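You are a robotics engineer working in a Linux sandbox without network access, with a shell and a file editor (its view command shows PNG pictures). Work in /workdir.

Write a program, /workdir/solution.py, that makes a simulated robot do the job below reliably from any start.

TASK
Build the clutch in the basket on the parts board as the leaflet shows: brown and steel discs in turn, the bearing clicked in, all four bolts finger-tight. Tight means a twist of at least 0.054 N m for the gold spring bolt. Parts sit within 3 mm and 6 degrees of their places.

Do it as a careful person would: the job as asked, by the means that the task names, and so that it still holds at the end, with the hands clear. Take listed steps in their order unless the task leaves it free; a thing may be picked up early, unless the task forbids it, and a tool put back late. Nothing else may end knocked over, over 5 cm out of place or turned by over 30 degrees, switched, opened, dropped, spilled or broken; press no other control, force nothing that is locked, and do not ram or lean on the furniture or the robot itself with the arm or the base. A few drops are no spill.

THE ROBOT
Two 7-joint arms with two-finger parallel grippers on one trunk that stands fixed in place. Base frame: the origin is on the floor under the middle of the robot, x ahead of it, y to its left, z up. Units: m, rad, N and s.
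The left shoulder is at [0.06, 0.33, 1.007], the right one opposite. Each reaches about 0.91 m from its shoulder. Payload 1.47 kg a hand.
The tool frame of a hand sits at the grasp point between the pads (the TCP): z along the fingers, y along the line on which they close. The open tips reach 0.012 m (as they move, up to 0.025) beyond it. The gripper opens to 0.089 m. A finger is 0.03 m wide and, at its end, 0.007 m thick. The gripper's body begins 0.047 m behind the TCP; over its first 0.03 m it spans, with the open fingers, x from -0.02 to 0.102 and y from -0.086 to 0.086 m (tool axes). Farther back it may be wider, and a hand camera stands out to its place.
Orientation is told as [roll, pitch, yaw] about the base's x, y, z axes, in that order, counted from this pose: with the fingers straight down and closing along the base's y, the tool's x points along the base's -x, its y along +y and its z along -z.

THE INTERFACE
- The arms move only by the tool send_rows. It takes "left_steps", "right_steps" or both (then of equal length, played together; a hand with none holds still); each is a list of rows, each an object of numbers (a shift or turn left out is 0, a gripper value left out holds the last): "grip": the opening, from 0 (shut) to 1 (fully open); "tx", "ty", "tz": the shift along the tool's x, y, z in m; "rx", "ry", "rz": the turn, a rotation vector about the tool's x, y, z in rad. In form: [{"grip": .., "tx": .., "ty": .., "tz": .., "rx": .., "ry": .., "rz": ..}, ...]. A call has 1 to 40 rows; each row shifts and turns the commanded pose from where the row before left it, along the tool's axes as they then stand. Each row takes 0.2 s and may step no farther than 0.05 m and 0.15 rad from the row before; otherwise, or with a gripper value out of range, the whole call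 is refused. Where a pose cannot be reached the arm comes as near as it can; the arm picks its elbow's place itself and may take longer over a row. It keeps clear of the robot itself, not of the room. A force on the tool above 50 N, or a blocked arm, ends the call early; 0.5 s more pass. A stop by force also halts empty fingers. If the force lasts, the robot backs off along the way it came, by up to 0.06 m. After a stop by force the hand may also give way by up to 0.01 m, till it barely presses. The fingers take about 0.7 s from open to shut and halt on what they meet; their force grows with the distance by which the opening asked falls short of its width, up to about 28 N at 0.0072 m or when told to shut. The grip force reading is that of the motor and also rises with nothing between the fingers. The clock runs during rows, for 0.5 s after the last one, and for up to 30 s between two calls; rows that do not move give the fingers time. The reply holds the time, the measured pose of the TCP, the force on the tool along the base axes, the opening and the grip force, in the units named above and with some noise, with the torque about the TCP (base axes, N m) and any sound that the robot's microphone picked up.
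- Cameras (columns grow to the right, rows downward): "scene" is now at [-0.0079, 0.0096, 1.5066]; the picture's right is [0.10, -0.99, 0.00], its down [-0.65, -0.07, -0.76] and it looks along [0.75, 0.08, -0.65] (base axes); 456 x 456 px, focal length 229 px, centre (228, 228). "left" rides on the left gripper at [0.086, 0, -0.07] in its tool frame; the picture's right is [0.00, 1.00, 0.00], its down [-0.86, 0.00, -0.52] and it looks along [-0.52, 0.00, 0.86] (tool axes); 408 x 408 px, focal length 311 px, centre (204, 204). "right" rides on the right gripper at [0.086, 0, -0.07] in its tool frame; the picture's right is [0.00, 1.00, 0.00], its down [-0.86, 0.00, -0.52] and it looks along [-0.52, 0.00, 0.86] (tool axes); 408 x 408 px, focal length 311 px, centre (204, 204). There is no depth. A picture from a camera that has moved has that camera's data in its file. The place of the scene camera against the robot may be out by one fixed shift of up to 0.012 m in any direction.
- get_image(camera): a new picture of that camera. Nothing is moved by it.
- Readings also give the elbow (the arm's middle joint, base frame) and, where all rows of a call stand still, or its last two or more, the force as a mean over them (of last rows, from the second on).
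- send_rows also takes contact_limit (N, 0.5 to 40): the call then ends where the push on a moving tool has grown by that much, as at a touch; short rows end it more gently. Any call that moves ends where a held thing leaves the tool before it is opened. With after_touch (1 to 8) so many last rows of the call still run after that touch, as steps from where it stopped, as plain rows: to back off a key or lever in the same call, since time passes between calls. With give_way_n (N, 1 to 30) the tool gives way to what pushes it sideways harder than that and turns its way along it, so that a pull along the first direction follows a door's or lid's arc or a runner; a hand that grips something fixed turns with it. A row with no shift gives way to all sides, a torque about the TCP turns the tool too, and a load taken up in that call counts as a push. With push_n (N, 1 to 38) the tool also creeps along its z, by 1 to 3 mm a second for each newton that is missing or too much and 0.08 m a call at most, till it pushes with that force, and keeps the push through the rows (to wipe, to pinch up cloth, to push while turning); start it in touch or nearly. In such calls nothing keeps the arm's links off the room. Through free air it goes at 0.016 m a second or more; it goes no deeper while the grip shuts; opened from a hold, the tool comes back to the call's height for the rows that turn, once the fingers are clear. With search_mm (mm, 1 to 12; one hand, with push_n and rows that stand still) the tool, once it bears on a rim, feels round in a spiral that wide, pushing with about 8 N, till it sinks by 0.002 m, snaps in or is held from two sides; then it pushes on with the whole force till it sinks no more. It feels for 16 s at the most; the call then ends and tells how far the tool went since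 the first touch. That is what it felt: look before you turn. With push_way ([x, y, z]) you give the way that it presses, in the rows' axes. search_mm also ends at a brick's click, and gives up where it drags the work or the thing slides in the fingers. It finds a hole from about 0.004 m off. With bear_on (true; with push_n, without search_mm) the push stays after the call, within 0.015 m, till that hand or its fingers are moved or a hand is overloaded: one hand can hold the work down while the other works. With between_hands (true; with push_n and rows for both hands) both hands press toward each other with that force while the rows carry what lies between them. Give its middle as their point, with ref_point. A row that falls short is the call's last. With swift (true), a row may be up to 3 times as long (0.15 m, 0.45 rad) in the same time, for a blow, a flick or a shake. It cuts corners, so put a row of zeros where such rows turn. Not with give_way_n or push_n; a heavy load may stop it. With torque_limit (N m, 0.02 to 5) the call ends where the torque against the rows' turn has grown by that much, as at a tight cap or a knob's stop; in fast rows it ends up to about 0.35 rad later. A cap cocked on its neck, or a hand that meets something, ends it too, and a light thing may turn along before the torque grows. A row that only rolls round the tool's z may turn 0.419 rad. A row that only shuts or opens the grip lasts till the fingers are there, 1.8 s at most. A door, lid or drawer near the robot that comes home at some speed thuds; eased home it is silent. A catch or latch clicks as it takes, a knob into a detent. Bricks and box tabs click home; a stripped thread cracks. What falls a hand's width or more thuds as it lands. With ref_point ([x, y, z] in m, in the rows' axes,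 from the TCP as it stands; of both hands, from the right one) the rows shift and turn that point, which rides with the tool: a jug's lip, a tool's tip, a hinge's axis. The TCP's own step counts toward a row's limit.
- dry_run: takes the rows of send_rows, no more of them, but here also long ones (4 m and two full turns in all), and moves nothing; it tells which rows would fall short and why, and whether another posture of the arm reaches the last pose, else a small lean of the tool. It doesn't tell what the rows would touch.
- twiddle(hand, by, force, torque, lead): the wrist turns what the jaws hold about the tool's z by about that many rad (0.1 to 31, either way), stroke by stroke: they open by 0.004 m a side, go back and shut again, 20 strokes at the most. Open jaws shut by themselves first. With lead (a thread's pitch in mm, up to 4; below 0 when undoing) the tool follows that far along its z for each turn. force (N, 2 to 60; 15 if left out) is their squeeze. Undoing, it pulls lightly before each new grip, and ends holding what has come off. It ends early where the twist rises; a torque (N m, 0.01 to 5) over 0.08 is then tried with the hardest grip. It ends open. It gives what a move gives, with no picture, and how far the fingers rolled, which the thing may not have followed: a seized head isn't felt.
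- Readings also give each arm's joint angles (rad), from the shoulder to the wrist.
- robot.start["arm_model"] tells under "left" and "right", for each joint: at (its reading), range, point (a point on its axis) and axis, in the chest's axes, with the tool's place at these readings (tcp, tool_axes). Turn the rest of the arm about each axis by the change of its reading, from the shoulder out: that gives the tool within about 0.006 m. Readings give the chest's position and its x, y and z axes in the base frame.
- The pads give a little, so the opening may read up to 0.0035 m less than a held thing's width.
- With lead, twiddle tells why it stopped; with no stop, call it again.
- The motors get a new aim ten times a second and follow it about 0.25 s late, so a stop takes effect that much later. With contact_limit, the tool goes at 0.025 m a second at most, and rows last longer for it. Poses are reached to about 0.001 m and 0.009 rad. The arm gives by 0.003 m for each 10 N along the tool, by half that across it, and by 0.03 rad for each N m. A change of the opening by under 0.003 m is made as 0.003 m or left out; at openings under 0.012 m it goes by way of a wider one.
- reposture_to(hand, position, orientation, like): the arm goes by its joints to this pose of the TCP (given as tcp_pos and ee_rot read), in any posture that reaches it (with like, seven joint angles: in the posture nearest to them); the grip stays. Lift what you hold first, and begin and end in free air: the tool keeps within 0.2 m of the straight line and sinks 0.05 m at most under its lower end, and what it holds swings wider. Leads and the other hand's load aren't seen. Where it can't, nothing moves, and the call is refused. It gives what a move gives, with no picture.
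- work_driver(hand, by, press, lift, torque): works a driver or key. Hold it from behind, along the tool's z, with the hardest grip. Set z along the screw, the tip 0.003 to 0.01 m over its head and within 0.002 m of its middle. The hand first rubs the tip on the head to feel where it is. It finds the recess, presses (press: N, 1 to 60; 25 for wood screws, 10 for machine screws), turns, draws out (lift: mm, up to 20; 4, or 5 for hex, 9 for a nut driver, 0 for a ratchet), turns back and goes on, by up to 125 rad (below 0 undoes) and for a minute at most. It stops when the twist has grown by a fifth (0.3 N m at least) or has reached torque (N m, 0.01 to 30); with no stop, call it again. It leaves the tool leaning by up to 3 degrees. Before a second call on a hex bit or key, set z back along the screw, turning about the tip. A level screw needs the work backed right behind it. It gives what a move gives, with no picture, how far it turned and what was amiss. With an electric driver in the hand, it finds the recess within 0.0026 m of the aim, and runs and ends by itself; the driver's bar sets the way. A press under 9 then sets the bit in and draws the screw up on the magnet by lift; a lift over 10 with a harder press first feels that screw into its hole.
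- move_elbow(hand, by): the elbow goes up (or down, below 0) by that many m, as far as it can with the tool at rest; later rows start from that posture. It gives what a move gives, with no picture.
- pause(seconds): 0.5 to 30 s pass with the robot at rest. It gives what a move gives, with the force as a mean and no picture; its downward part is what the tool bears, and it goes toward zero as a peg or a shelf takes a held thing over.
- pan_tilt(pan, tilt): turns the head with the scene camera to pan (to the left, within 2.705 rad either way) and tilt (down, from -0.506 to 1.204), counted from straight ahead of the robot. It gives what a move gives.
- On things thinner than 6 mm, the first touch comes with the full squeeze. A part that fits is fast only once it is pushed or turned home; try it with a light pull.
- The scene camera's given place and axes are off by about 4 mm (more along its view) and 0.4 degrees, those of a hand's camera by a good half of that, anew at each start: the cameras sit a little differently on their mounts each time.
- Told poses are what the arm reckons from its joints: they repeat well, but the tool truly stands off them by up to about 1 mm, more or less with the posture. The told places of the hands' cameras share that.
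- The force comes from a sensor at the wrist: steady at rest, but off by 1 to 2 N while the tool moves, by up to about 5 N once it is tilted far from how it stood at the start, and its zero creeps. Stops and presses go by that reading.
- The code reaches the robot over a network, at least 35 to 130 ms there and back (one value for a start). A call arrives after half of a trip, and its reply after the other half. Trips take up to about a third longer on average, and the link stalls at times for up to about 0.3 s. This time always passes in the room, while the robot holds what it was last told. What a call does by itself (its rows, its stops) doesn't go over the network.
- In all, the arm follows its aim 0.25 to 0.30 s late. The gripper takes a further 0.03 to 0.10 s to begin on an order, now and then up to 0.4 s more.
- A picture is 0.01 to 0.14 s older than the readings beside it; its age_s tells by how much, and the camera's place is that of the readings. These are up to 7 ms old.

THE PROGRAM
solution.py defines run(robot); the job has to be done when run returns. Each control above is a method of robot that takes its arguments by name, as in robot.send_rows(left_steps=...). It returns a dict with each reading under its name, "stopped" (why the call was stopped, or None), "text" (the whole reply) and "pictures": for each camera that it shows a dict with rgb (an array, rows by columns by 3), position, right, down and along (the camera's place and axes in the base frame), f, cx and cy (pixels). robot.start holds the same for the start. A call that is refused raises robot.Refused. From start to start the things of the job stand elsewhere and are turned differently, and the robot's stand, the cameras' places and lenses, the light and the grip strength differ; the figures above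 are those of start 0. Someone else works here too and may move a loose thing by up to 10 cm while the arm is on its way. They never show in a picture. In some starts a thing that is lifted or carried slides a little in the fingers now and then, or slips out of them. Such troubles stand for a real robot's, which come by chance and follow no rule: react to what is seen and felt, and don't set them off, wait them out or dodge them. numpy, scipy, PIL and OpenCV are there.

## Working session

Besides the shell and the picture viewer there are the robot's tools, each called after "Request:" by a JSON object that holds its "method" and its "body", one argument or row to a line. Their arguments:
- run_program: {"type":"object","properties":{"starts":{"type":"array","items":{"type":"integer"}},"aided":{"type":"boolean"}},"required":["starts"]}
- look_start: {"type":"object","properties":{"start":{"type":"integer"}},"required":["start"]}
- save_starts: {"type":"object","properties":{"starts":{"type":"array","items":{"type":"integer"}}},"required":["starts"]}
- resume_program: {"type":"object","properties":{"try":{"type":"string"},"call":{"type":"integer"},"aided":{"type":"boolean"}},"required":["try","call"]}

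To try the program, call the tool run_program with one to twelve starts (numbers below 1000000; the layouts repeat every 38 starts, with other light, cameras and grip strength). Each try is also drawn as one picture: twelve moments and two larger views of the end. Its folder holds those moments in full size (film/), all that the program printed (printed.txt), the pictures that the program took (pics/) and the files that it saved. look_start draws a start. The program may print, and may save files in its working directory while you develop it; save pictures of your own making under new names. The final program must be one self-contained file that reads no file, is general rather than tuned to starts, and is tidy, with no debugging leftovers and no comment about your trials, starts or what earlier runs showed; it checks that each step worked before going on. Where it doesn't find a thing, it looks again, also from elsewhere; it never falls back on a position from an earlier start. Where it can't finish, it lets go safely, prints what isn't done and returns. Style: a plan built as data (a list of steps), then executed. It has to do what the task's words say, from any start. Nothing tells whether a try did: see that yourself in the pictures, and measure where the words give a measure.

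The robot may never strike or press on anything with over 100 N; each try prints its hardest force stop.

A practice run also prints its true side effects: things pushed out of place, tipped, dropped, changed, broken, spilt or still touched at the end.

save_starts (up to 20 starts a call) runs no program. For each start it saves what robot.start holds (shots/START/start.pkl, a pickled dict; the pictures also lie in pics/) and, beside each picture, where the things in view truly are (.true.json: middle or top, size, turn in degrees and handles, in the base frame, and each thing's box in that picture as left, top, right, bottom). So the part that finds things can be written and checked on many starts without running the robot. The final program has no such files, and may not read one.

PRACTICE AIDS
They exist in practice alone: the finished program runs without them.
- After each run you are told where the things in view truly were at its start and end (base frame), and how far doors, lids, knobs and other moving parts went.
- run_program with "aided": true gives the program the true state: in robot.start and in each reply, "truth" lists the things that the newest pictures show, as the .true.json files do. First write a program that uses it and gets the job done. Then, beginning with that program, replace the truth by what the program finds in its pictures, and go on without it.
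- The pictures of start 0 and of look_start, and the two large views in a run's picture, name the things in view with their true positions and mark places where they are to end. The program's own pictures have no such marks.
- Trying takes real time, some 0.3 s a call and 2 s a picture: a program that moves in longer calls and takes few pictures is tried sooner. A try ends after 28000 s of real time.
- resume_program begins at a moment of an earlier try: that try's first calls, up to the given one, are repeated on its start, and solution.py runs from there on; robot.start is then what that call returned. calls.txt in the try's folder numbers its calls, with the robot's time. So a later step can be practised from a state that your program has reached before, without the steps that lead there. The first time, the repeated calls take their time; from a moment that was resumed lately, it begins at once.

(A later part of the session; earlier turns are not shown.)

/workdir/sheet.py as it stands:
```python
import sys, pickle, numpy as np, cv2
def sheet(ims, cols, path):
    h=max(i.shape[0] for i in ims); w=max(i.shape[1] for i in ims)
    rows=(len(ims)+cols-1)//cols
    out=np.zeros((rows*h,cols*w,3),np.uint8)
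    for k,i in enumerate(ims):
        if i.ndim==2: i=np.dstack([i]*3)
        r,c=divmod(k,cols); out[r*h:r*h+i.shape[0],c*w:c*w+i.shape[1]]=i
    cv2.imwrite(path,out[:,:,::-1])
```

```bash
cd /workdir && cat src/c_arm.py
```

```text
# --------------------------------------------------------------------------- the arms

FULL_OPENING = 89 * MM
PAD_HALF = 15 * MM
HAND_DOWN = np.diag([-1.0, 1.0, -1.0])
CAMERA_ON_TOOL = aligned((0.086, 0, -0.07), (-0.5175, 0, 0.8557), (-0.8557, 0, -0.5175))
HAND_BODY = [((-0.024, 0.024), (-0.053, 0.053), (-0.070, -0.047)),
             ((-0.036, 0.036), (-0.053, 0.053), (-0.170, -0.070)),
             ((-0.056, -0.036), (-0.030, 0.030), (-0.118, -0.080)),
             ((0.036, 0.107), (-0.030, 0.030), (-0.105, -0.062))]


def tip_reach(width):
    """How far the finger tips stand beyond the TCP; they swing on an arc as they open."""
    return 0.0251 - 0.055 + np.sqrt(0.055 ** 2 - ((width - 0.018) / 2) ** 2)


def finger_boxes(width):
    """Pad, back and knuckle of each finger, in the tool's frame."""
    tip, inner = tip_reach(width), width / 2
    return [(xs, (side * inner, side * (inner + thick)), (tip - back, tip - front))
            for side in (-1, 1)
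            for xs, thick, front, back in (((-PAD_HALF, PAD_HALF), 0.0065, 0.0, 0.040),
                                           ((-0.009, 0.009), 0.013, 0.008, 0.042),
                                           ((-0.015, 0.015), 0.020, 0.040, 0.060))]


def hand_points(width):
    span = 0.052 + 0.38 * width
    links = (-0.015, 0.015), (-span, span), (-0.080, tip_reach(width) - 0.058)
    return (np.vstack([box_points(*box, 0.0044) for box in finger_boxes(width)[:2] + finger_boxes(width)[3:5]]),
            np.vstack([box_points(*box, 0.016) for box in finger_boxes(width)[2::3] + [links] + HAND_BODY]))


class Chain:
    """Kinematics of one arm, for many postures at once."""

    def __init__(self, model, chest):
        self.at = np.array(model["at"])
        self.low, self.high = np.array(model["range"]).T
        self.points = carry(chest, np.vstack([model["point"], model["tcp"]]))
        self.axes = unit(np.array(model["axis"]) @ chest[:3, :3].T)
        self.tool_axes = Rotation.from_matrix(chest[:3, :3] @ np.array(model["tool_axes"]).T).as_matrix()
        self.skew = np.array([np.cross(np.eye(3), axis) for axis in self.axes])
        self.shoulder = self.points[1]

    def forward(self, angles):
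        """Joint positions, joint axes and tool pose of each posture."""
        turns = np.atleast_2d(angles) - self.at
        joints, axes = np.empty((len(turns), 8, 3)), np.empty((len(turns), 7, 3))
        joints[:, 0], rotation = self.points[0], np.eye(3)
        for j, skew in enumerate(self.skew):
            axes[:, j] = rotation @ self.axes[j]
            turn = turns[:, j, None, None]
            rotation = rotation @ (np.eye(3) + np.sin(turn) * skew + (1 - np.cos(turn)) * (skew @ skew))
            joints[:, j + 1] = joints[:, j] + rotation @ (self.points[j + 1] - self.points[j])
        tools = np.tile(np.eye(4), (len(turns), 1, 1))
        tools[:, :3, :3], tools[:, :3, 3] = rotation @ self.tool_axes, joints[:, 7]
        return joints, axes, tools

    def approach(self, angles, goals, rounds, ease=np.ones(7), damping=1e-5):
        """Least joint motion toward the goals; returns the postures and what is left to go."""
        for _ in range(rounds + 1):
            joints, axes, tools = self.forward(angles)
            turn = rotation_vector(goals[..., :3, :3] @ tools[:, :3, :3].swapaxes(1, 2))
            error = np.hstack([goals[..., :3, 3] - tools[:, :3, 3], turn])
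            lever = np.concatenate([np.cross(axes, joints[:, 7:] - joints[:, :7]), axes], 2)
            eased = lever * ease[:, None]
            change = (eased @ np.linalg.solve(lever.swapaxes(1, 2) @ eased + damping * np.eye(6), error[..., None]))[..., 0]
            angles = angles + change / np.maximum(1, np.abs(change / np.sqrt(ease)).max(1, keepdims=True) / 0.4)
        return angles, norm(error[:, :3]) + 0.2 * norm(error[:, 3:])

    def follow(self, angles, path):
        """The postures that the arm goes through along a path of tool poses, and the worst miss."""
        postures, worst = [], 0.0
        for goal in path:
            angles, miss = self.approach(np.atleast_2d(angles), goal, 3)
            postures.append(angles[0])
            worst = max(worst, miss[0])
        return np.array(postures), worst

    def strain(self, angles, room):
        """A cost for postures near a joint's limit, full stretch, a flat wrist or the furniture."""
        def short(value, enough, scale):
            return (np.maximum(0, enough - value) / scale) ** 2
        joints = self.forward(angles)[0]
        margin = np.minimum(angles - self.low, self.high - angles).min(1)
        off_trunk = np.maximum(joints[:, 5:, 0] - 0.2, np.abs(joints[:, 5:, 1]) - 0.28).min(1)
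        return (short(margin, 0.55, 0.25) + short(angles[:, 3], 0.85, 0.3) + short(off_trunk, 0.03, 0.03)
                + short(room.arm_gap(joints), 0.03, 0.012) + 0.3 * short(angles[:, 5], 0.4, 0.6)
                + 0.15 * angles[:, 2] ** 2 + 0.08 * angles[:, 4] ** 2)

    def solve(self, goals, room):
        """The easiest posture for each tool pose and its strain, which is infinite out of reach."""
        best, least = np.zeros((len(goals), 7)), np.full(len(goals), np.inf)
        wrists = goals[:, :3, 3] - 0.247 * goals[:, :3, 2] - self.shoulder
        near = np.flatnonzero(norm(wrists) < 0.73)
        if not len(near):
            return best, least
        hand = np.sign(self.axes[0, 2])
        for swivel in (0.0, -0.8, 0.8):
            angles = np.tile([0, 0.2, swivel, 1.8, 0, 1.0, 0], (len(near), 1))
            angles[:, 0] = hand * np.arctan2(wrists[near, 1], wrists[near, 0]) - 0.7 * swivel
            angles, _ = self.approach(angles, goals[near], 8, np.array([1, 1, 0.02, 1, 1, 1, 30]), 2e-3)
            angles[:, 3] = np.maximum(angles[:, 3], 0.6)
            angles, miss = self.approach(angles, goals[near], 7, np.array([1, 1, 0.1, 1, 1, 1, 1]))
            angles[:, 6] = wrapped(angles[:, 6])
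            strain = np.where((miss < 0.3 * MM) & (angles[:, 3] > 0.45), self.strain(angles, room), np.inf)
            better = strain < np.minimum(least[near], TOO_STRAINED)
            best[near[better]], least[near[better]] = angles[better], strain[better]
        return best, least


TOO_STRAINED = 3.0


class Arm:
    """One arm with its gripper and camera."""

    def __init__(self, robot, side, readings, bench):
        self.robot, self.side, self.readings, self.bench = robot, side, readings, bench
        chest = pose(readings["chest position"], np.array(readings["chest axes"]).T)
        self.chain = Chain(readings["arm_model"][side], chest)
        self.aim = self.tool
        self.mount = np.eye(4)  # from the camera's told pose to its true one
        self.load = None  # the held Part, with its pose in the tool's frame

    def reading(self, name):
        return np.array(self.readings[f"{self.side}_{name}"])

    @property
    def tool(self):
        return pose(self.reading("tcp_pos"), Rotation.from_euler("xyz", self.reading("ee_rot")).as_matrix() @ HAND_DOWN)

    @property
    def angles(self):
        return self.reading("joint angles")

    @property
    def width(self):
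        return float(self.reading("width"))

    def call(self, control, **arguments):
        reply = getattr(self.robot, control)(**arguments)
        self.readings.update(reply)
        return reply

    def send(self, rows, **options):
        return self.call("send_rows", **{f"{self.side}_steps": rows}, **options)

    def grip(self, width):
        self.send([{"grip": float(np.clip(width / FULL_OPENING, 0, 1))}])
        return self.width

    def play(self, path, step=0.04, **options):
        """Runs through the tool poses of a path; returns why it was stopped, if it was."""
        poses = [self.aim]
        for goal in path:
            poses += between(poses[-1], goal, step)
        changes = [inverse(a) @ b for a, b in zip(poses, poses[1:])]
        rows = [dict(zip(("tx", "ty", "tz", "rx", "ry", "rz"), map(float, [*c[:3, 3], *rotation_vector(c)])))
                for c in changes]
        for first in range(0, len(rows), 40):
            stopped = self.send(rows[first:first + 40], **options)["stopped"]
            if stopped:
                self.aim = self.tool
                if "row's line" in stopped:
                    way = unit(poses[-1][:3, 3] - poses[-2][:3, 3])
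                    self.aim = moved(poses[-1], way * (way @ (self.tool - poses[-1])[:3, 3]))
                return stopped
        self.aim = poses[-1]
        return None

    def is_at(self, goal):
        error = inverse(goal) @ self.tool
        return norm(error[:3, 3]) < 1.3 * MM and norm(rotation_vector(error)) < 0.7 * DEG

    def move(self, *path, step=0.04):
        """Moves through free air to the last pose of a path."""
        for _ in range(3):
            stopped = self.play(path, step)
            if stopped:
                raise Setback(f"the {self.side} arm was stopped: {stopped.split(': ')[-1].split(';')[0]}")
            if not self.is_at(path[-1]):
                self.call("pause", seconds=0.5)
            if self.is_at(path[-1]):
                return
            self.aim, path = self.tool, path[-1:]
        if norm((self.tool - path[-1])[:3, 3]) > 3 * MM:
            raise Setback(f"the {self.side} arm fell short of its goal")

    def rise(self, height, step=0.04):
        self.move(moved(self.aim, height * Z), step=step)

    def feel(self, goal, force=3.0):
        """Moves gently to a pose; True if the hand touched something on the way."""
        stopped = self.play([goal], 2.5 * MM, contact_limit=force)
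        if stopped and "as much as was asked" not in stopped:
            raise Setback(f"the {self.side} arm was stopped: {stopped.split(': ')[-1].split(';')[0]}")
        return bool(stopped)

    def is_clear(self, path, room):
        """Whether hand and load keep off everything along a path, or no nearer than at its ends."""
        path = np.array(path)
        gaps = room.hand_gap(path, self.width, 6)
        if self.load:
            rims = self.load.kind.rims().reshape(-1, 3)
            gaps = np.minimum(gaps, room.gap(carry(path @ self.load.pose, rims), 6).min(1))
        return gaps.min() >= min(10 * MM, gaps[0], gaps[-1]) - 0.5 * MM

    def lifted(self, tool, angles, height):
        """The way up from a pose, drawn toward the shoulder where the reach would not do."""
        inward = unit((self.chain.shoulder - tool[:3, 3]) * (1, 1, 0))
        for draw in (0.0, 0.3, 0.7):
            way = between(tool, moved(tool, height * (Z + draw * inward)), 0.02)
            postures, miss = self.chain.follow(angles, way)
            if miss < MM and postures[-1, 3] > min(0.6, angles[3] - 0.02):
                break
        return way, postures[-1]

    def travel(self, goal, angles=None):
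        """Goes over all that is in the way to a tool pose, arriving in about the given posture."""
        room = self.bench.heights()
        if angles is None:
            (angles,), (strain,) = self.chain.solve(goal[None], room)
            if np.isinf(strain):
                raise Setback(f"the {self.side} arm can't reach where it has to go")
        origin = self.aim, self.angles
        for height in (0.0, 0.02, 0.04, 0.07, 0.10, 0.14, 0.19):
            up, start = self.lifted(*origin, height)
            down, end = self.lifted(goal, angles, height)
            line = np.linspace(start, end, int(np.abs(end - start).max() / 0.04) + 2)
            joints, _, across = self.chain.forward(line)
            across = [up[-1], *across[1:-1], down[-1]]
            if not self.is_clear(across, room) or room.arm_gap(joints).min() < 0:
                continue
            across = spaced(across)
            postures, miss = self.chain.follow(start, across)
            strain, planned = self.chain.strain(postures, room), self.chain.strain(line, room)
            if miss < MM and strain.max() < planned.max() + 1.5 and strain[-1] < planned[-1] + 0.5:
                return self.move(*[up[-1]] * (height > 0), *across, *[goal] * (height > 0))
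            if height >= 0.07 and self.repose(up[-1], down[-1], end):
                return self.move(goal)
        raise Setback(f"the {self.side} arm finds no free way")

    def repose(self, start, goal, angles):
        """Goes from start to goal by the joints, into the given posture; False if the robot won't."""
        self.move(start)
        orientation = Rotation.from_matrix(goal[:3, :3] @ HAND_DOWN).as_euler("xyz")
        try:
            stopped = self.call("reposture_to", hand=self.side, position=goal[:3, 3].tolist(),
                                orientation=orientation.tolist(), like=angles.tolist())["stopped"]
        except self.robot.Refused:
            return False
        self.aim = self.tool if stopped else goal
        if stopped:
            raise Setback(f"the {self.side} arm was stopped: {stopped.split(': ')[-1].split(';')[0]}")
        return True

    def park(self):
        """Takes the hand out of the other arm's way."""
        inward = np.arange(0, 70, 10) * DEG
        ways = yaw_of(self.bench.board) + np.sign(self.chain.shoulder[1]) * (45 * DEG - inward)
        spots = np.array([pose(self.chain.shoulder + 0.32 * heading(way), HAND_DOWN) @ spin(Z, np.pi - way) for way in ways])
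        _, spot, angles = self.best_of(spots, 5 * inward)
        if norm((self.tool - spot)[:3, 3]) > 0.1:
            self.travel(spot, angles)

    def best_of(self, tools, costs, width=FULL_OPENING, berth=12 * MM):
        """Of several tool poses, the free one that is easiest to go to: cost, pose and posture."""
        room = self.bench.heights()
        angles, strain = self.chain.solve(tools, room)
        costs = costs + strain + 0.25 * norm(angles - self.angles)
        costs[room.hand_gap(tools, width, 6) < berth] = np.inf
        return costs.min(), tools[costs.argmin()], angles[costs.argmin()]

    def view_of(self, target, distance, elevation, unlike=()):
        """The easiest way to look at a point, from another side than the given camera places."""
        azimuth, slope = np.array(list(itertools.product(np.arange(0, 360, 20), (15, 0, -12, -25)))).T * DEG
        ahead, pitch = heading(azimuth), (elevation + slope)[:, None]
        along, down = ahead * np.cos(pitch) - Z * np.sin(pitch), ahead * np.sin(pitch) + Z * np.cos(pitch)
        tools = np.array([aligned(target - distance * a, a, d) for a, d in zip(along, down)]) @ inverse(CAMERA_ON_TOOL)
        costs = (slope / (14 * DEG)) ** 2
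        for eye in unlike:
            costs += 12 * np.maximum(0, along @ unit(target - eye) - 0.7)
        return self.best_of(tools, costs)

    def shoot(self):
        self.call("pause", seconds=0.5)
        picture = self.robot.get_image(camera=self.side)["pictures"][self.side]
        return Shot(picture, self.mount, self.width)


def spaced(path, step=0.036, turn=0.13):
    """Thins out a dense path (without its first pose) to about one pose for each row."""
    kept = [path[0]]
    for last, this in zip(path, path[1:]):
        change = inverse(kept[-1]) @ this
        if (norm(change[:3, 3]) > step or norm(rotation_vector(change)) > turn) and last is not kept[-1]:
            kept.append(last)
    return kept[1:] + [path[-1]]
```

```bash
cd /workdir && cat src/d_pictures.py src/e_edges.py
```

```text
# --------------------------------------------------------------------------- pictures

WOOD = np.array([0.2, -0.33])  # the board's colour: logs of red and of blue over green


class Shot:
    """A picture with the pose of its camera."""

    def __init__(self, picture, mount=np.eye(4), width=None, wood=WOOD):
        self.rgb, self.wood = np.asarray(picture["rgb"], np.float32), wood
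        soft = np.log(cv2.GaussianBlur(self.rgb, None, 0.7) + 40)
        self.layers = soft @ np.float32([[1 / 3, 1.2, 0], [1 / 3, -1.2, -1.2], [1 / 3, 0, 1.2]])  # light, warm, cool
        self.told = aligned(picture["position"], picture["along"], picture["down"])
        self.camera = self.told @ mount
        self.focal, self.centre = picture["f"], np.array([picture["cx"], picture["cy"]]) - 0.5
        self.free = np.pad(np.ones(np.array(self.rgb.shape[:2]) - 4, np.uint8), 2)  # 0 where the view is hidden
        if width is not None:
            for box in finger_outline(width):
                self.hide(carry(self.camera @ inverse(CAMERA_ON_TOOL), box), 7)

    @property
    def eye(self):
        return self.camera[:3, 3]

    def project(self, points, camera=None):
        camera = self.camera if camera is None else camera
        local = (points - camera[:3, 3]) @ camera[:3, :3]
        return self.centre + self.focal * local[..., :2] / np.maximum(local[..., 2:], 0.01)

    def ray(self, pixels):
        flat = (np.asarray(pixels, float) - self.centre) / self.focal
        return unit(flat @ self.camera[:3, :2].T + self.camera[:3, 2])

    def on_level(self, pixels, height):
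        rays = self.ray(pixels)
        return self.eye + rays * ((height - self.eye[2]) / rays[..., 2])[..., None]

    def sample(self, image, pixels):
        """The image's values at the given pixels."""
        if not pixels.size:
            return np.zeros(pixels.shape[:-1] + image.shape[2:])
        flat = np.float32(pixels).reshape(-1, pixels.shape[-2], 2)
        values = cv2.remap(np.float32(image), flat, None, cv2.INTER_LINEAR, borderMode=cv2.BORDER_REPLICATE)
        return values.reshape(pixels.shape[:-1] + image.shape[2:])

    def shows(self, pixels):
        return self.sample(self.free, pixels) > 0.99

    def hide(self, corners, margin=2):
        hull = cv2.convexHull(np.int32(np.clip(self.project(corners), -3000, 3000)))
        cv2.fillConvexPoly(self.free, hull, 0)
        cv2.polylines(self.free, [hull], True, 0, 2 * margin)


def finger_outline(width):
    """Corners of the boxes that hold the fingers, in the tool's frame."""
    return [np.array(list(itertools.product(*box))) for box in finger_boxes(width)]


def rectangle_mask(points, xs, ys, grow=0.0):
    return ((points[..., 0] > xs[0] - grow) & (points[..., 0] < xs[1] + grow)
            & (points[..., 1] > ys[0] - grow) & (points[..., 1] < ys[1] + grow))


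def match_board(shots, around, span, yaws, cell):
    """The board pose at which wood, mat and table best match the pictures, and how well (0 to 1)."""
    def grid(half):
        ticks = np.arange(-round(half / cell), round(half / cell) + 1) * cell
        return np.stack(np.meshgrid(ticks, ticks, [0.0], indexing="ij"), -1)[:, :, 0]

    reach = 0.43
    points = grid(span + reach) + (*around[:2], MAT_HEIGHT + BOARD_TOP)
    woody, seen = np.zeros((2,) + points.shape[:2], np.float32)
    for shot in shots:
        pixels = shot.project(points)
        red, green, _ = np.moveaxis(shot.sample(shot.rgb, pixels), -1, 0)
        shown, warmth = shot.shows(pixels), (red - green) / (red + green + 20)
        if shown.any():
            woody += shown * np.clip(warmth - np.median(warmth[shown]), -0.11, 0.08)
        seen += shown
    woody, seen = woody / np.maximum(seen, 1), np.minimum(seen, 1)

    def total(image, pattern):
        return cv2.matchTemplate(image, np.float32(pattern), cv2.TM_CCORR)

    best = 0.0, None
    for yaw in yaws:
        local = grid(reach) @ spin(Z, yaw)[:3, :3]
        mat = rectangle_mask(local, (-MAT_HALF, MAT_HALF), (-MAT_HALF, MAT_HALF))
        wood = rectangle_mask(local, BOARD_X, BOARD_Y) & ~mat
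        weight = rectangle_mask(local, BOARD_X, BOARD_Y, 0.035) * (norm(local) > 0.06) * np.where(wood, 1, 2.0)
        count = np.maximum(total(seen, weight), 1)
        share, mean = np.clip(total(seen, weight * wood) / count, 0, 1), total(woody, weight) / count
        spread = np.maximum(total(woody ** 2, weight) / count - mean ** 2, 0.02 ** 2)
        score = (total(woody, weight * wood) / count - share * mean) / np.sqrt(spread * (share - share ** 2 + 0.01))
        score *= np.minimum(1, count / (0.4 * weight.sum()))
        spot = np.unravel_index(score.argmax(), score.shape)
        if score[spot] > best[0]:
            best = score[spot], level(*(grid(span)[spot] + around)[:2], MAT_HEIGHT, yaw)
    return best[1], best[0]


# --------------------------------------------------------------------------- fitting edges
# An outline is an array of short strokes: a point, the direction of the edge through it, and
# whether the left side, seen from above, is the brighter (1), the darker (-1) or either (0).

def arc(radius, z, polarity, centre=(0, 0, 0), start=0.0, sweep=2 * np.pi, spacing=2.5 * MM):
    count = max(int(radius * sweep / spacing), 12 if sweep > 6 else 2)
    angles = start + sweep * (np.arange(count) + 0.5) / count
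    return np.column_stack([heading(angles) * radius + centre + z * Z, heading(angles + np.pi / 2), [polarity] * count])


def polygon(corners, polarity, spacing=5 * MM):
    sides = np.roll(corners, -1, 0) - corners
    ends = np.cumsum(norm(sides))
    runs = np.arange(spacing / 2, ends[-1], spacing)
    side = np.searchsorted(ends, runs)
    ways = unit(sides[side])
    return np.column_stack([np.array(corners)[side] + sides[side] - ways * (ends[side] - runs)[:, None], ways, [polarity] * len(runs)])


def rectangle(xs, ys, z, polarity, spacing=5 * MM):
    return polygon([(xs[i], ys[j], z) for i, j in ((0, 0), (1, 0), (1, 1), (0, 1))], polarity, spacing)


def wall_top(angle):
    """The top face of the piece of the basket's wall that follows the slot at this angle."""
    edge = np.arcsin(SLOT_HALF / WALL_INSIDE) + DEG
    sides = [arc(radius, WALL_TOP, polarity, start=angle + edge, sweep=45 * DEG - 2 * edge)
             for radius, polarity in ((WALL_OUTSIDE, 1), (WALL_INSIDE, -1))]
    ends = [[*(radius * heading(slot) + side * SLOT_HALF * heading(slot + np.pi / 2) + WALL_TOP * Z), *heading(slot), side]
            for slot, side in ((angle, 1), (angle + 45 * DEG, -1)) for radius in (56.7 * MM, 58.3 * MM)]
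    return np.vstack(sides + ends)


MAT_OUTLINE = rectangle((-MAT_HALF, MAT_HALF), (-MAT_HALF, MAT_HALF), 0, -1)
BASKET_OUTLINE = np.vstack([wall_top(angle) for angle in np.arange(8) * 45 * DEG]
                           + [arc(radius, POST_TOP, polarity, post) for post in POSTS
                              for radius, polarity in ((POST_HOLE, -1), (POST_RADIUS, 1))])


class Sighting:
    """The strokes of an outline that one picture can show.

    Edges are sought in the picture's brightness, or in the given layers: the first of these has
    to step as the strokes' polarity says, the others may step either way.
    """

    def __init__(self, shot, outline, where, room, layers=None):
        points = carry(where, outline[:, :3])
        sight = points[:, None] + unit(shot.eye - points)[:, None] * np.arange(2, 90, 2)[:, None] * MM
        clear = room.gap(sight).min(1) > -0.7 * MM if room else True
        self.shot, self.outline = shot, outline[shot.shows(shot.project(points)) & clear]
        self.layers = shot.layers[..., :1] if layers is None else layers

    def strokes(self, where, camera=None):
        """The strokes' pixels, and the normals that point to their left sides."""
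        points = carry(where, self.outline[:, :3])
        pixels = self.shot.project(points, camera)
        ahead = self.shot.project(points + MM * self.outline[:, 3:6] @ where[..., :3, :3].swapaxes(-1, -2), camera)
        return pixels, unit(ahead - pixels + 1e-9)[..., ::-1] * (1, -1)

    def steps(self, pixels, normals):
        """How strong an edge of the right sort lies at each of these pixels."""
        step = self.shot.sample(self.layers, pixels + 0.8 * normals) - self.shot.sample(self.layers, pixels - 0.8 * normals)
        first = np.where(self.outline[:, 6], step[..., 0] * self.outline[:, 6], np.abs(step[..., 0]))
        return np.maximum(0, first + norm(step[..., 1:]))

    def merit(self, pixels, normals):
        return np.sqrt(np.minimum(self.steps(pixels, normals), 0.6)).sum(-1)

    def match(self, where, camera, reach):
        """For each stroke the nearby edge: its pixel, its normal and a weight."""
        pixels, normals = self.strokes(where, camera)
        offsets = np.arange(-reach - 0.5, reach + 0.6, 0.5)[:, None]
        steps = self.steps(pixels + offsets[..., None] * normals, normals)
        peaks = (steps[1:-1] >= steps[:-2]) & (steps[1:-1] > steps[2:])
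        best = (peaks * np.sqrt(steps[1:-1]) * np.exp(-0.7 * (offsets[1:-1] / reach) ** 2)).argmax(0)
        before, peak, after = np.take_along_axis(steps, best + np.arange(3)[:, None], 0)
        offset = offsets[1 + best, 0] + 0.25 * (before - after) / np.minimum(before + after - 2 * peak, -1e-6)
        weight = peaks.any(0) * np.clip(peak / 0.1 - 0.2, 0, 1)
        return pixels + np.clip(offset, -reach, reach)[:, None] * normals, normals, weight


def sightings_of(shots, outline, where, room):
    return [Sighting(shot, outline, where, room) for shot in shots]


def nudge(change):
    """A small change of pose: shifts in mm, then turns in degrees."""
    return pose(change[:3] * MM) @ spin(change[3:] * DEG)


def scan(sightings, where, span, swing=0.0, cell=1.0 * MM, lever=50 * MM):
    """The pose, within a shift of span and a turn of swing, whose outline lies on the most edges."""
    ticks = np.arange(-round(span / cell), round(span / cell) + 1) * cell
    shifts = np.array([shift(x, y) for x in ticks for y in ticks])
    best, turn = (0.0, where), cell / lever
    for angle in np.arange(-round(swing / turn), round(swing / turn) + 1) * turn:
        poses = where @ shifts @ spin(Z, angle)
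        score = sum((sighting.merit(*sighting.strokes(poses)) for sighting in sightings), np.zeros(1))
        if score.max() > best[0]:
            best = score.max(), poses[score.argmax()]
    return best[1]


def fit_edges(sightings, where, play, reaches=(3, 2, 1.5), mount_play=(0,) * 6):
    """Moves a thing till its outline lies on the pictures' edges.

    play tells how far each of the pose's six freedoms may be off (mm and degrees); mount_play
    tells the same of the camera on its mount. Returns the pose, the share of the strokes that
    lie on an edge, and the change of the mount.
    """
    plays = np.array([*play, *mount_play], float)
    freedoms = np.eye(12)[plays > 0]
    stiffness = 4 / plays[plays > 0] ** 2

    def unpack(values):
        return where @ nudge((values @ freedoms)[:6]), nudge((values @ freedoms)[6:])

    def misses(values):
        thing, mount = unpack(values)
        return np.concatenate([((s.shot.project(carry(thing, s.outline[:, :3]), s.shot.camera @ mount) - pixels) * normals).sum(1)
                               for s, (pixels, normals, _) in zip(sightings, matches)])

    values = np.zeros(len(freedoms))
    if sum(len(sighting.outline) for sighting in sightings) < 10:
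        return where, 0.0, np.eye(4)
    for reach in reaches:
        thing, mount = unpack(values)
        matches = [sighting.match(thing, sighting.shot.camera @ mount, reach) for sighting in sightings]
        weights, miss = np.concatenate([weight for _, _, weight in matches]), misses(values)
        slopes = np.array([(misses(values + step) - miss) / 0.01 for step in 0.01 * np.eye(len(values))]).T
        change = np.zeros(len(values))
        for tolerance in np.geomspace(0.9, 0.35, 5) * reach:
            weighted = slopes.T * weights / (1 + ((miss + slopes @ change) / tolerance) ** 2) ** 2
            change = -np.linalg.solve(weighted @ slopes + np.diag(stiffness), weighted @ miss + stiffness * values)
        values = values + change
    thing, mount = unpack(values)
    return thing, float(np.mean((np.abs(misses(values)) < 0.8) & (weights > 0.2))), mount
```

```bash
cd /workdir && cat src/f_parts.py dev/lib.py dev/c1.py
```

```text
# --------------------------------------------------------------------------- finding parts by colour and shape

def ramp(values, zero, one):
    return np.clip((values - zero) / (one - zero), 0, 1)


def colour_map(shot, kind):
    """How much each pixel has the colour of this kind of part, from 0 to 1."""
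    red, green, blue = np.moveaxis(cv2.GaussianBlur(shot.rgb, None, 0.6) + 4, -1, 0)
    warm, cool = np.log(red / green) - shot.wood[0], np.log(blue / green) - shot.wood[1]
    if kind is SPRING:
        return ramp(warm, 0.15, 0.5) * ramp(cool, -0.2, -0.1)
    if kind is BEARING:
        return ramp(cool, 0.38, 0.62) * ramp(warm, -0.15, -0.25)
    if kind is BROWN:
        return ramp(warm, 0.03, 0.13) * ramp(cool, 0.02, -0.08)
    around = np.float32(cv2.medianBlur(np.uint8(np.minimum(green, 255)), 71))
    if kind is BOLT:
        yellow = ramp(cool + 1.2 * np.clip(warm, -0.12, 0.15), -0.08, -0.24) * ramp(warm, -0.24, -0.18)
        glare = ramp(green / around, 1.25, 1.5) * ramp(green, 170, 210) * ramp(cool, 0.17, 0.08)
        return np.maximum(yellow, glare) * ramp(green, 18, 30)
    if kind is PIN:
        dark = ramp(green / around, 0.8, 0.3)
        return ramp(warm, -0.27, -0.18) * ramp(cool + 0.13 * dark, 0.08, 0.19) * ramp(green / around, 1.7, 1.4)
    return ramp(np.hypot(warm + 0.13, cool - 0.23), 0.17, 0.09) * ramp(green, 45, 65)


def solid_map(shot, kind):
    """The colour map with its specks taken out and its gaps and holes filled."""
    colour = colour_map(shot, kind) * shot.free
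    brush = cv2.getStructuringElement(cv2.MORPH_ELLIPSE, (5, 5))
    if kind is SPRING:
        colour = cv2.morphologyEx(colour, cv2.MORPH_CLOSE, brush, iterations=2)
    filled = np.zeros(colour.shape, np.uint8)
    for outline in cv2.findContours(np.uint8(colour > 0.5), cv2.RETR_EXTERNAL, cv2.CHAIN_APPROX_NONE)[0]:
        if len(outline) < 330 or kind is PLATE:
            cv2.drawContours(filled, [outline], 0, 1, -1)
    return cv2.morphologyEx(np.maximum(colour, cv2.erode(filled, brush[1:4, 1:4])), cv2.MORPH_OPEN, brush)


def shape_of(kind):
    """What the colour map shows of a part: the rims of its cylinders."""
    return SEAL.rims(32) + 7.8 * MM * Z if kind is BEARING else kind.rims(32)


def silhouette(shot, shape, where):
    """Strokes, in the part's frame, round the outline that a shape shows in a picture."""
    pixels = shot.project(carry(where, shape.reshape(-1, 3))).reshape(len(shape), -1, 2)
    hulls = [cv2.convexHull(np.float32(rims), clockwise=True, returnPoints=False)[:, 0] for rims in pixels]
    strokes = np.vstack([polygon(rims[hull], 1, 0.8 * MM) for rims, hull in zip(shape, hulls)])
    spots, bare = shot.project(carry(where, strokes[:, :3])), True
    for rims, hull in zip(pixels, hulls):
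        normals = unit(np.roll(rims[hull], -1, 0) - rims[hull] + 1e-12)[:, ::-1] * (-1, 1)
        bare = bare & ((spots @ normals.T - (rims[hull] * normals).sum(1)).max(1) > -0.1)
    return strokes[bare]


def meeting_point(shots, pixels, near):
    """The point nearest to the rays through these pixels, drawn a little toward a guess."""
    across = [np.eye(3) - np.outer(ray, ray) for ray in (shot.ray(pixel) for shot, pixel in zip(shots, pixels))]
    pull = np.diag([0, 0, 0.01])
    return np.linalg.solve(sum(across) + pull, sum(a @ shot.eye for a, shot in zip(across, shots)) + pull @ near)


def along_axis(middle, axis, kind):
    """The pose of a part with this middle and axis."""
    return aligned(middle - unit(axis) * kind.length / 2, axis, np.cross(axis, X + 0.01 * Y + 0.001 * Z))


class Study:
    """Close pictures of one small part, for working out how it lies."""

    def __init__(self, kind, shots, room):
        self.kind, self.shots, self.room, self.shape = kind, shots, room, shape_of(kind)
        trust = {BOLT: 0.4, PIN: 0.25}.get(kind, 1.0)  # in the colour map, as against plain edges
        self.maps = [solid_map(shot, kind) for shot in shots]
        self.layers = [np.dstack([trust * 0.6 * cv2.GaussianBlur(solid, None, 1.0), (1 - trust) * shot.layers])
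                       for shot, solid in zip(shots, self.maps)]

    def sightings(self, where, room):
        return [Sighting(shot, silhouette(shot, self.shape, where), where, room, layers)
                for shot, layers in zip(self.shots, self.layers)]

    def settle(self, where, reach):
        """Shifts a pose so that its silhouette fits best in each picture; also gives a score."""
        offsets = np.array(list(itertools.product(range(-reach, reach + 1), repeat=2)))[:, None]
        middle, score, spots = Part(self.kind, where).middle, 0.0, []
        for sighting in self.sightings(where, None):
            pixels, normals = sighting.strokes(where)
            merits = sighting.merit(pixels + offsets, normals) / max(len(pixels), 20)
            spots.append(sighting.shot.project(middle) + offsets[merits.argmax(), 0])
            score += merits.max()
        return score, moved(where, meeting_point(self.shots, spots, middle) - middle)

    def refine(self, where, play):
        for reaches in (3, 2), (2, 1.5):
            where = fit_edges(self.sightings(where, self.room), where, play, reaches)[0]
        return where

    def overlap(self, where):
        """For each picture, the share that the silhouette and the part's colour have in common."""
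        shares = []
        for shot, solid in zip(self.shots, self.maps):
            drawn = np.zeros(solid.shape, np.uint8)
            for rims in shot.project(carry(where, self.shape.reshape(-1, 3))).reshape(len(self.shape), -1, 2):
                cv2.fillConvexPoly(drawn, cv2.convexHull(np.int32(np.round(rims.clip(-999, 999)))), 1)
            near = cv2.dilate(drawn, np.ones((11, 11))) * shot.free
            shares.append((solid * drawn * near).sum() / ((np.maximum(solid, drawn) * near).sum() + 1))
        return np.array(shares)

    def score(self, where):
        """How well a pose agrees with the edges, the colour and with resting on something."""
        edges = np.mean([s.merit(*s.strokes(where)) / max(len(s.outline), 20) for s in self.sightings(where, self.room)])
        rims = carry(where, self.kind.rims().reshape(-1, 3))
        sunk, afloat = -self.room.gap(rims, -3).min(), self.room.gap(rims, 3).min()
        return edges + 0.15 * self.overlap(where).mean() - 0.02 * np.clip(max(sunk, afloat) / MM - 1, 0, 4)

    def any_pose(self, middle):
        """The pose of the part, however it lies; the pictures have to be from different sides."""
        fits = []
        for tilt in np.arange(0, 91 if self.kind in (SPRING, BEARING) else 181, 30) * DEG:
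            azimuths = np.linspace(0, 2 * np.pi, round(1 + 14 * np.sin(tilt)), endpoint=False)
            guesses = [self.settle(along_axis(middle, Z * np.cos(tilt) + heading(azimuth) * np.sin(tilt), self.kind), 8)
                       for azimuth in azimuths]
            for _, where in sorted(guesses, key=lambda guess: -guess[0])[:2]:
                where = self.refine(where, (4, 4, 4, 20, 20, 0))
                fits.append((self.score(where), where))
            if len(azimuths) == 1:
                where = self.refine(guesses[0][1], (4, 4, 4, 0, 0, 0))
                fits.append((self.score(where) + 0.015, where))
        self.fits = fits
        return max(fits, key=lambda fit: fit[0])[1]
import glob, pickle, json, time, sys, os
sys.path.insert(0,'/workdir')
for _f in sorted(glob.glob('/workdir/src/[a-z]_*.py')):
    exec(compile(open(_f).read(), _f, 'exec'))
np.set_printoptions(precision=4, suppress=True, linewidth=200)
from sheet import sheet
Bs=pickle.load(open('/workdir/dev/Bs.pkl','rb'))
def load_start(n): return pickle.load(open(f'/workdir/shots/{n}/start.pkl','rb'))
def datasets(pat='runs/02[234]_start*/data.pkl'):
    for f in sorted(glob.glob('/workdir/'+pat)):
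        n=int(f.split('start')[1].split('/')[0]); d=pickle.load(open(f,'rb')); B=Bs[n%38]
        d['true']=level(B[0],B[1],MAT_HEIGHT,B[2]); d['n']=n
        if d['log']: yield d
def draw(shot,pts_list,sc=3,crop=None):
    im=cv2.resize(np.uint8(shot.rgb),None,fx=sc,fy=sc,interpolation=cv2.INTER_CUBIC)
    for pts,col in pts_list:
        for u,v in (shot.project(pts)+0.5)*sc-0.5:
            cv2.circle(im,(int(u*16),int(v*16)),12,col,-1,cv2.LINE_AA,4)
    return im

KINDS={'red clutch spring':SPRING,'gold spring bolt':BOLT,'black lifter pin':PIN,'blue release bearing':BEARING,'four-cup pressure plate':PLATE}
def cal_shots(d,tags):
    cal=pickle.load(open('/workdir/dev/cal.pkl','rb'))
    for e in d['log']:
        if e['tag'] in tags and (d['n'],e['side']) in cal:
            b,m=cal[d['n'],e['side']]; s=Shot(e['pic'],m,e['width']); s.e=e; s.board=level(*b[:3,3],yaw_of(d['true'])); s.off=b[:3,3]-d['true'][:3,3]
            yield s
def wood_of(shots):
    ring=circle(0.115,-0.002,100); ring=ring[ring[:,1]<0.1]
    w=[]
    for s in shots:
        px=s.project(carry(s.board,ring)); w.append(s.sample(cv2.GaussianBlur(s.rgb,None,0.7),px)[s.shows(px)])
    w=np.vstack(w)+4
    return np.median(np.log(w[:,::2]/w[:,1:2]),0)
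def all_shots(d,tags):
    woods={side:wood_of([s for s in cal_shots(d,('calib',)) if s.e['side']==side]) for side in ('left','right')}
    out=list(cal_shots(d,tags))
    for s in out: s.wood=woods[s.e['side']]
    return out


import pickle, time
def run(robot):
    rd = dict(robot.start)
    board, sc = match_board([Shot(rd["pictures"]["scene"])], np.array([0.6, 0.1, 0]), 0.6, np.arange(-75, 76, 5) * DEG, 0.008)
    bench = Bench(board)
    arms = {s: Arm(robot, s, rd, bench) for s in ("left", "right")}
    log = []
    things = {}
    def snap(arm, tag):
        arm.call("pause", seconds=0.5)
        pic = robot.get_image(camera=arm.side)["pictures"][arm.side]
        r = arm.call("pause", seconds=0.5)
        tr = r["truth"]
        tr = tr["things"] if isinstance(tr, dict) else tr
        for t in tr: things[(t["name"], round(t["centre"][0], 2), round(t["centre"][1], 2))] = t
        log.append(dict(tag=tag, side=arm.side, pic=dict(pic), width=arm.width, tool=arm.tool, angles=arm.angles, truth=tr))
        return Shot(pic, width=arm.width)
    def use(side):
        for a in arms.values():
            if a.side != side: a.park()
        return arms[side]
    def calib(arm):
        target = bench.basket[:3, 3] + 0.04 * Z
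        out = unit((target - arm.chain.shoulder) * (1, 1, 0))
        tilts = np.arange(0, 50, 5) * DEG
        tools = np.array([aligned(target - 0.09 * a, a, np.cross(out, Z)) for a in out * np.sin(tilts)[:, None] - Z * np.cos(tilts)[:, None]])
        cost, tool, angles = arm.best_of(tools, 3 * tilts)
        0 and print(arm.side, "calib cost %.2f tilt %.0f" % (cost, 180 - tilt_of(tool) / DEG))
        if np.isinf(cost): return
        sign = np.sign(arm.chain.axes[6] @ arm.chain.tool_axes[:, 2])
        for j7 in np.linspace(-2.4, 2.4, 5) * np.sign(arm.angles[6]) * -1:
            a = angles.copy(); a[6] = j7
            goal = tool @ spin(Z, sign * (j7 - angles[6]))
            if bench.heights().hand_gap(goal[None], FULL_OPENING, 6)[0] < 0.012: print("skip", j7); continue
            arm.travel(goal, a)
            snap(arm, "calib")
    def view(target, distance, elevation, tag, unlike=(), cur=[None]):
        opts = [(a.view_of(target, distance, elevation, unlike), a) for a in arms.values()]
        (cost, tool, angles), arm = min(opts, key=lambda o: o[0][0] + 1.5 * (o[1].side != cur[0]))
        if np.isinf(cost): print("no view", target); return None
        cur[0] = arm.side
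        use(arm.side).travel(tool, angles)
        return snap(arm, tag)
    try:
        for side in ("left", "right"):
            calib(use(side))
            pass
        for x, y in ((-0.08, -0.33), (0.11, -0.33), (0.11, -0.13), (-0.08, -0.13), (-0.10, 0.06), (0.11, 0.06)):
            view(carry(board, np.array([[x, y, 0.0]]))[0], 0.28, 70 * DEG, "survey")
        pass
        view(carry(board, np.array([[-0.06, RACK_Y, 0.06]]))[0], 0.2, 59 * DEG, "rack")
        view(carry(board, np.array([[0.06, RACK_Y, 0.06]]))[0], 0.2, 59 * DEG, "rack")
        small = [t for t in things.values() if "disc" not in t["name"] and max(t.get("size",[1])) < 0.11]
        small.sort(key=lambda t: -t["centre"][1])
        for t in small:
            sh = view(np.array(t["centre"]), 0.17, 55 * DEG, "close")
            log[-1]["target"] = t
            if sh is not None:
                view(np.array(t["centre"]), 0.17, 42 * DEG, "close", [sh.eye])
                log[-1]["target"] = t
        print("t", rd["clock"], len(small), "small")
    finally:
        pickle.dump(dict(log=log, things=list(things.values()), board=board), open("data.pkl", "wb"))
```

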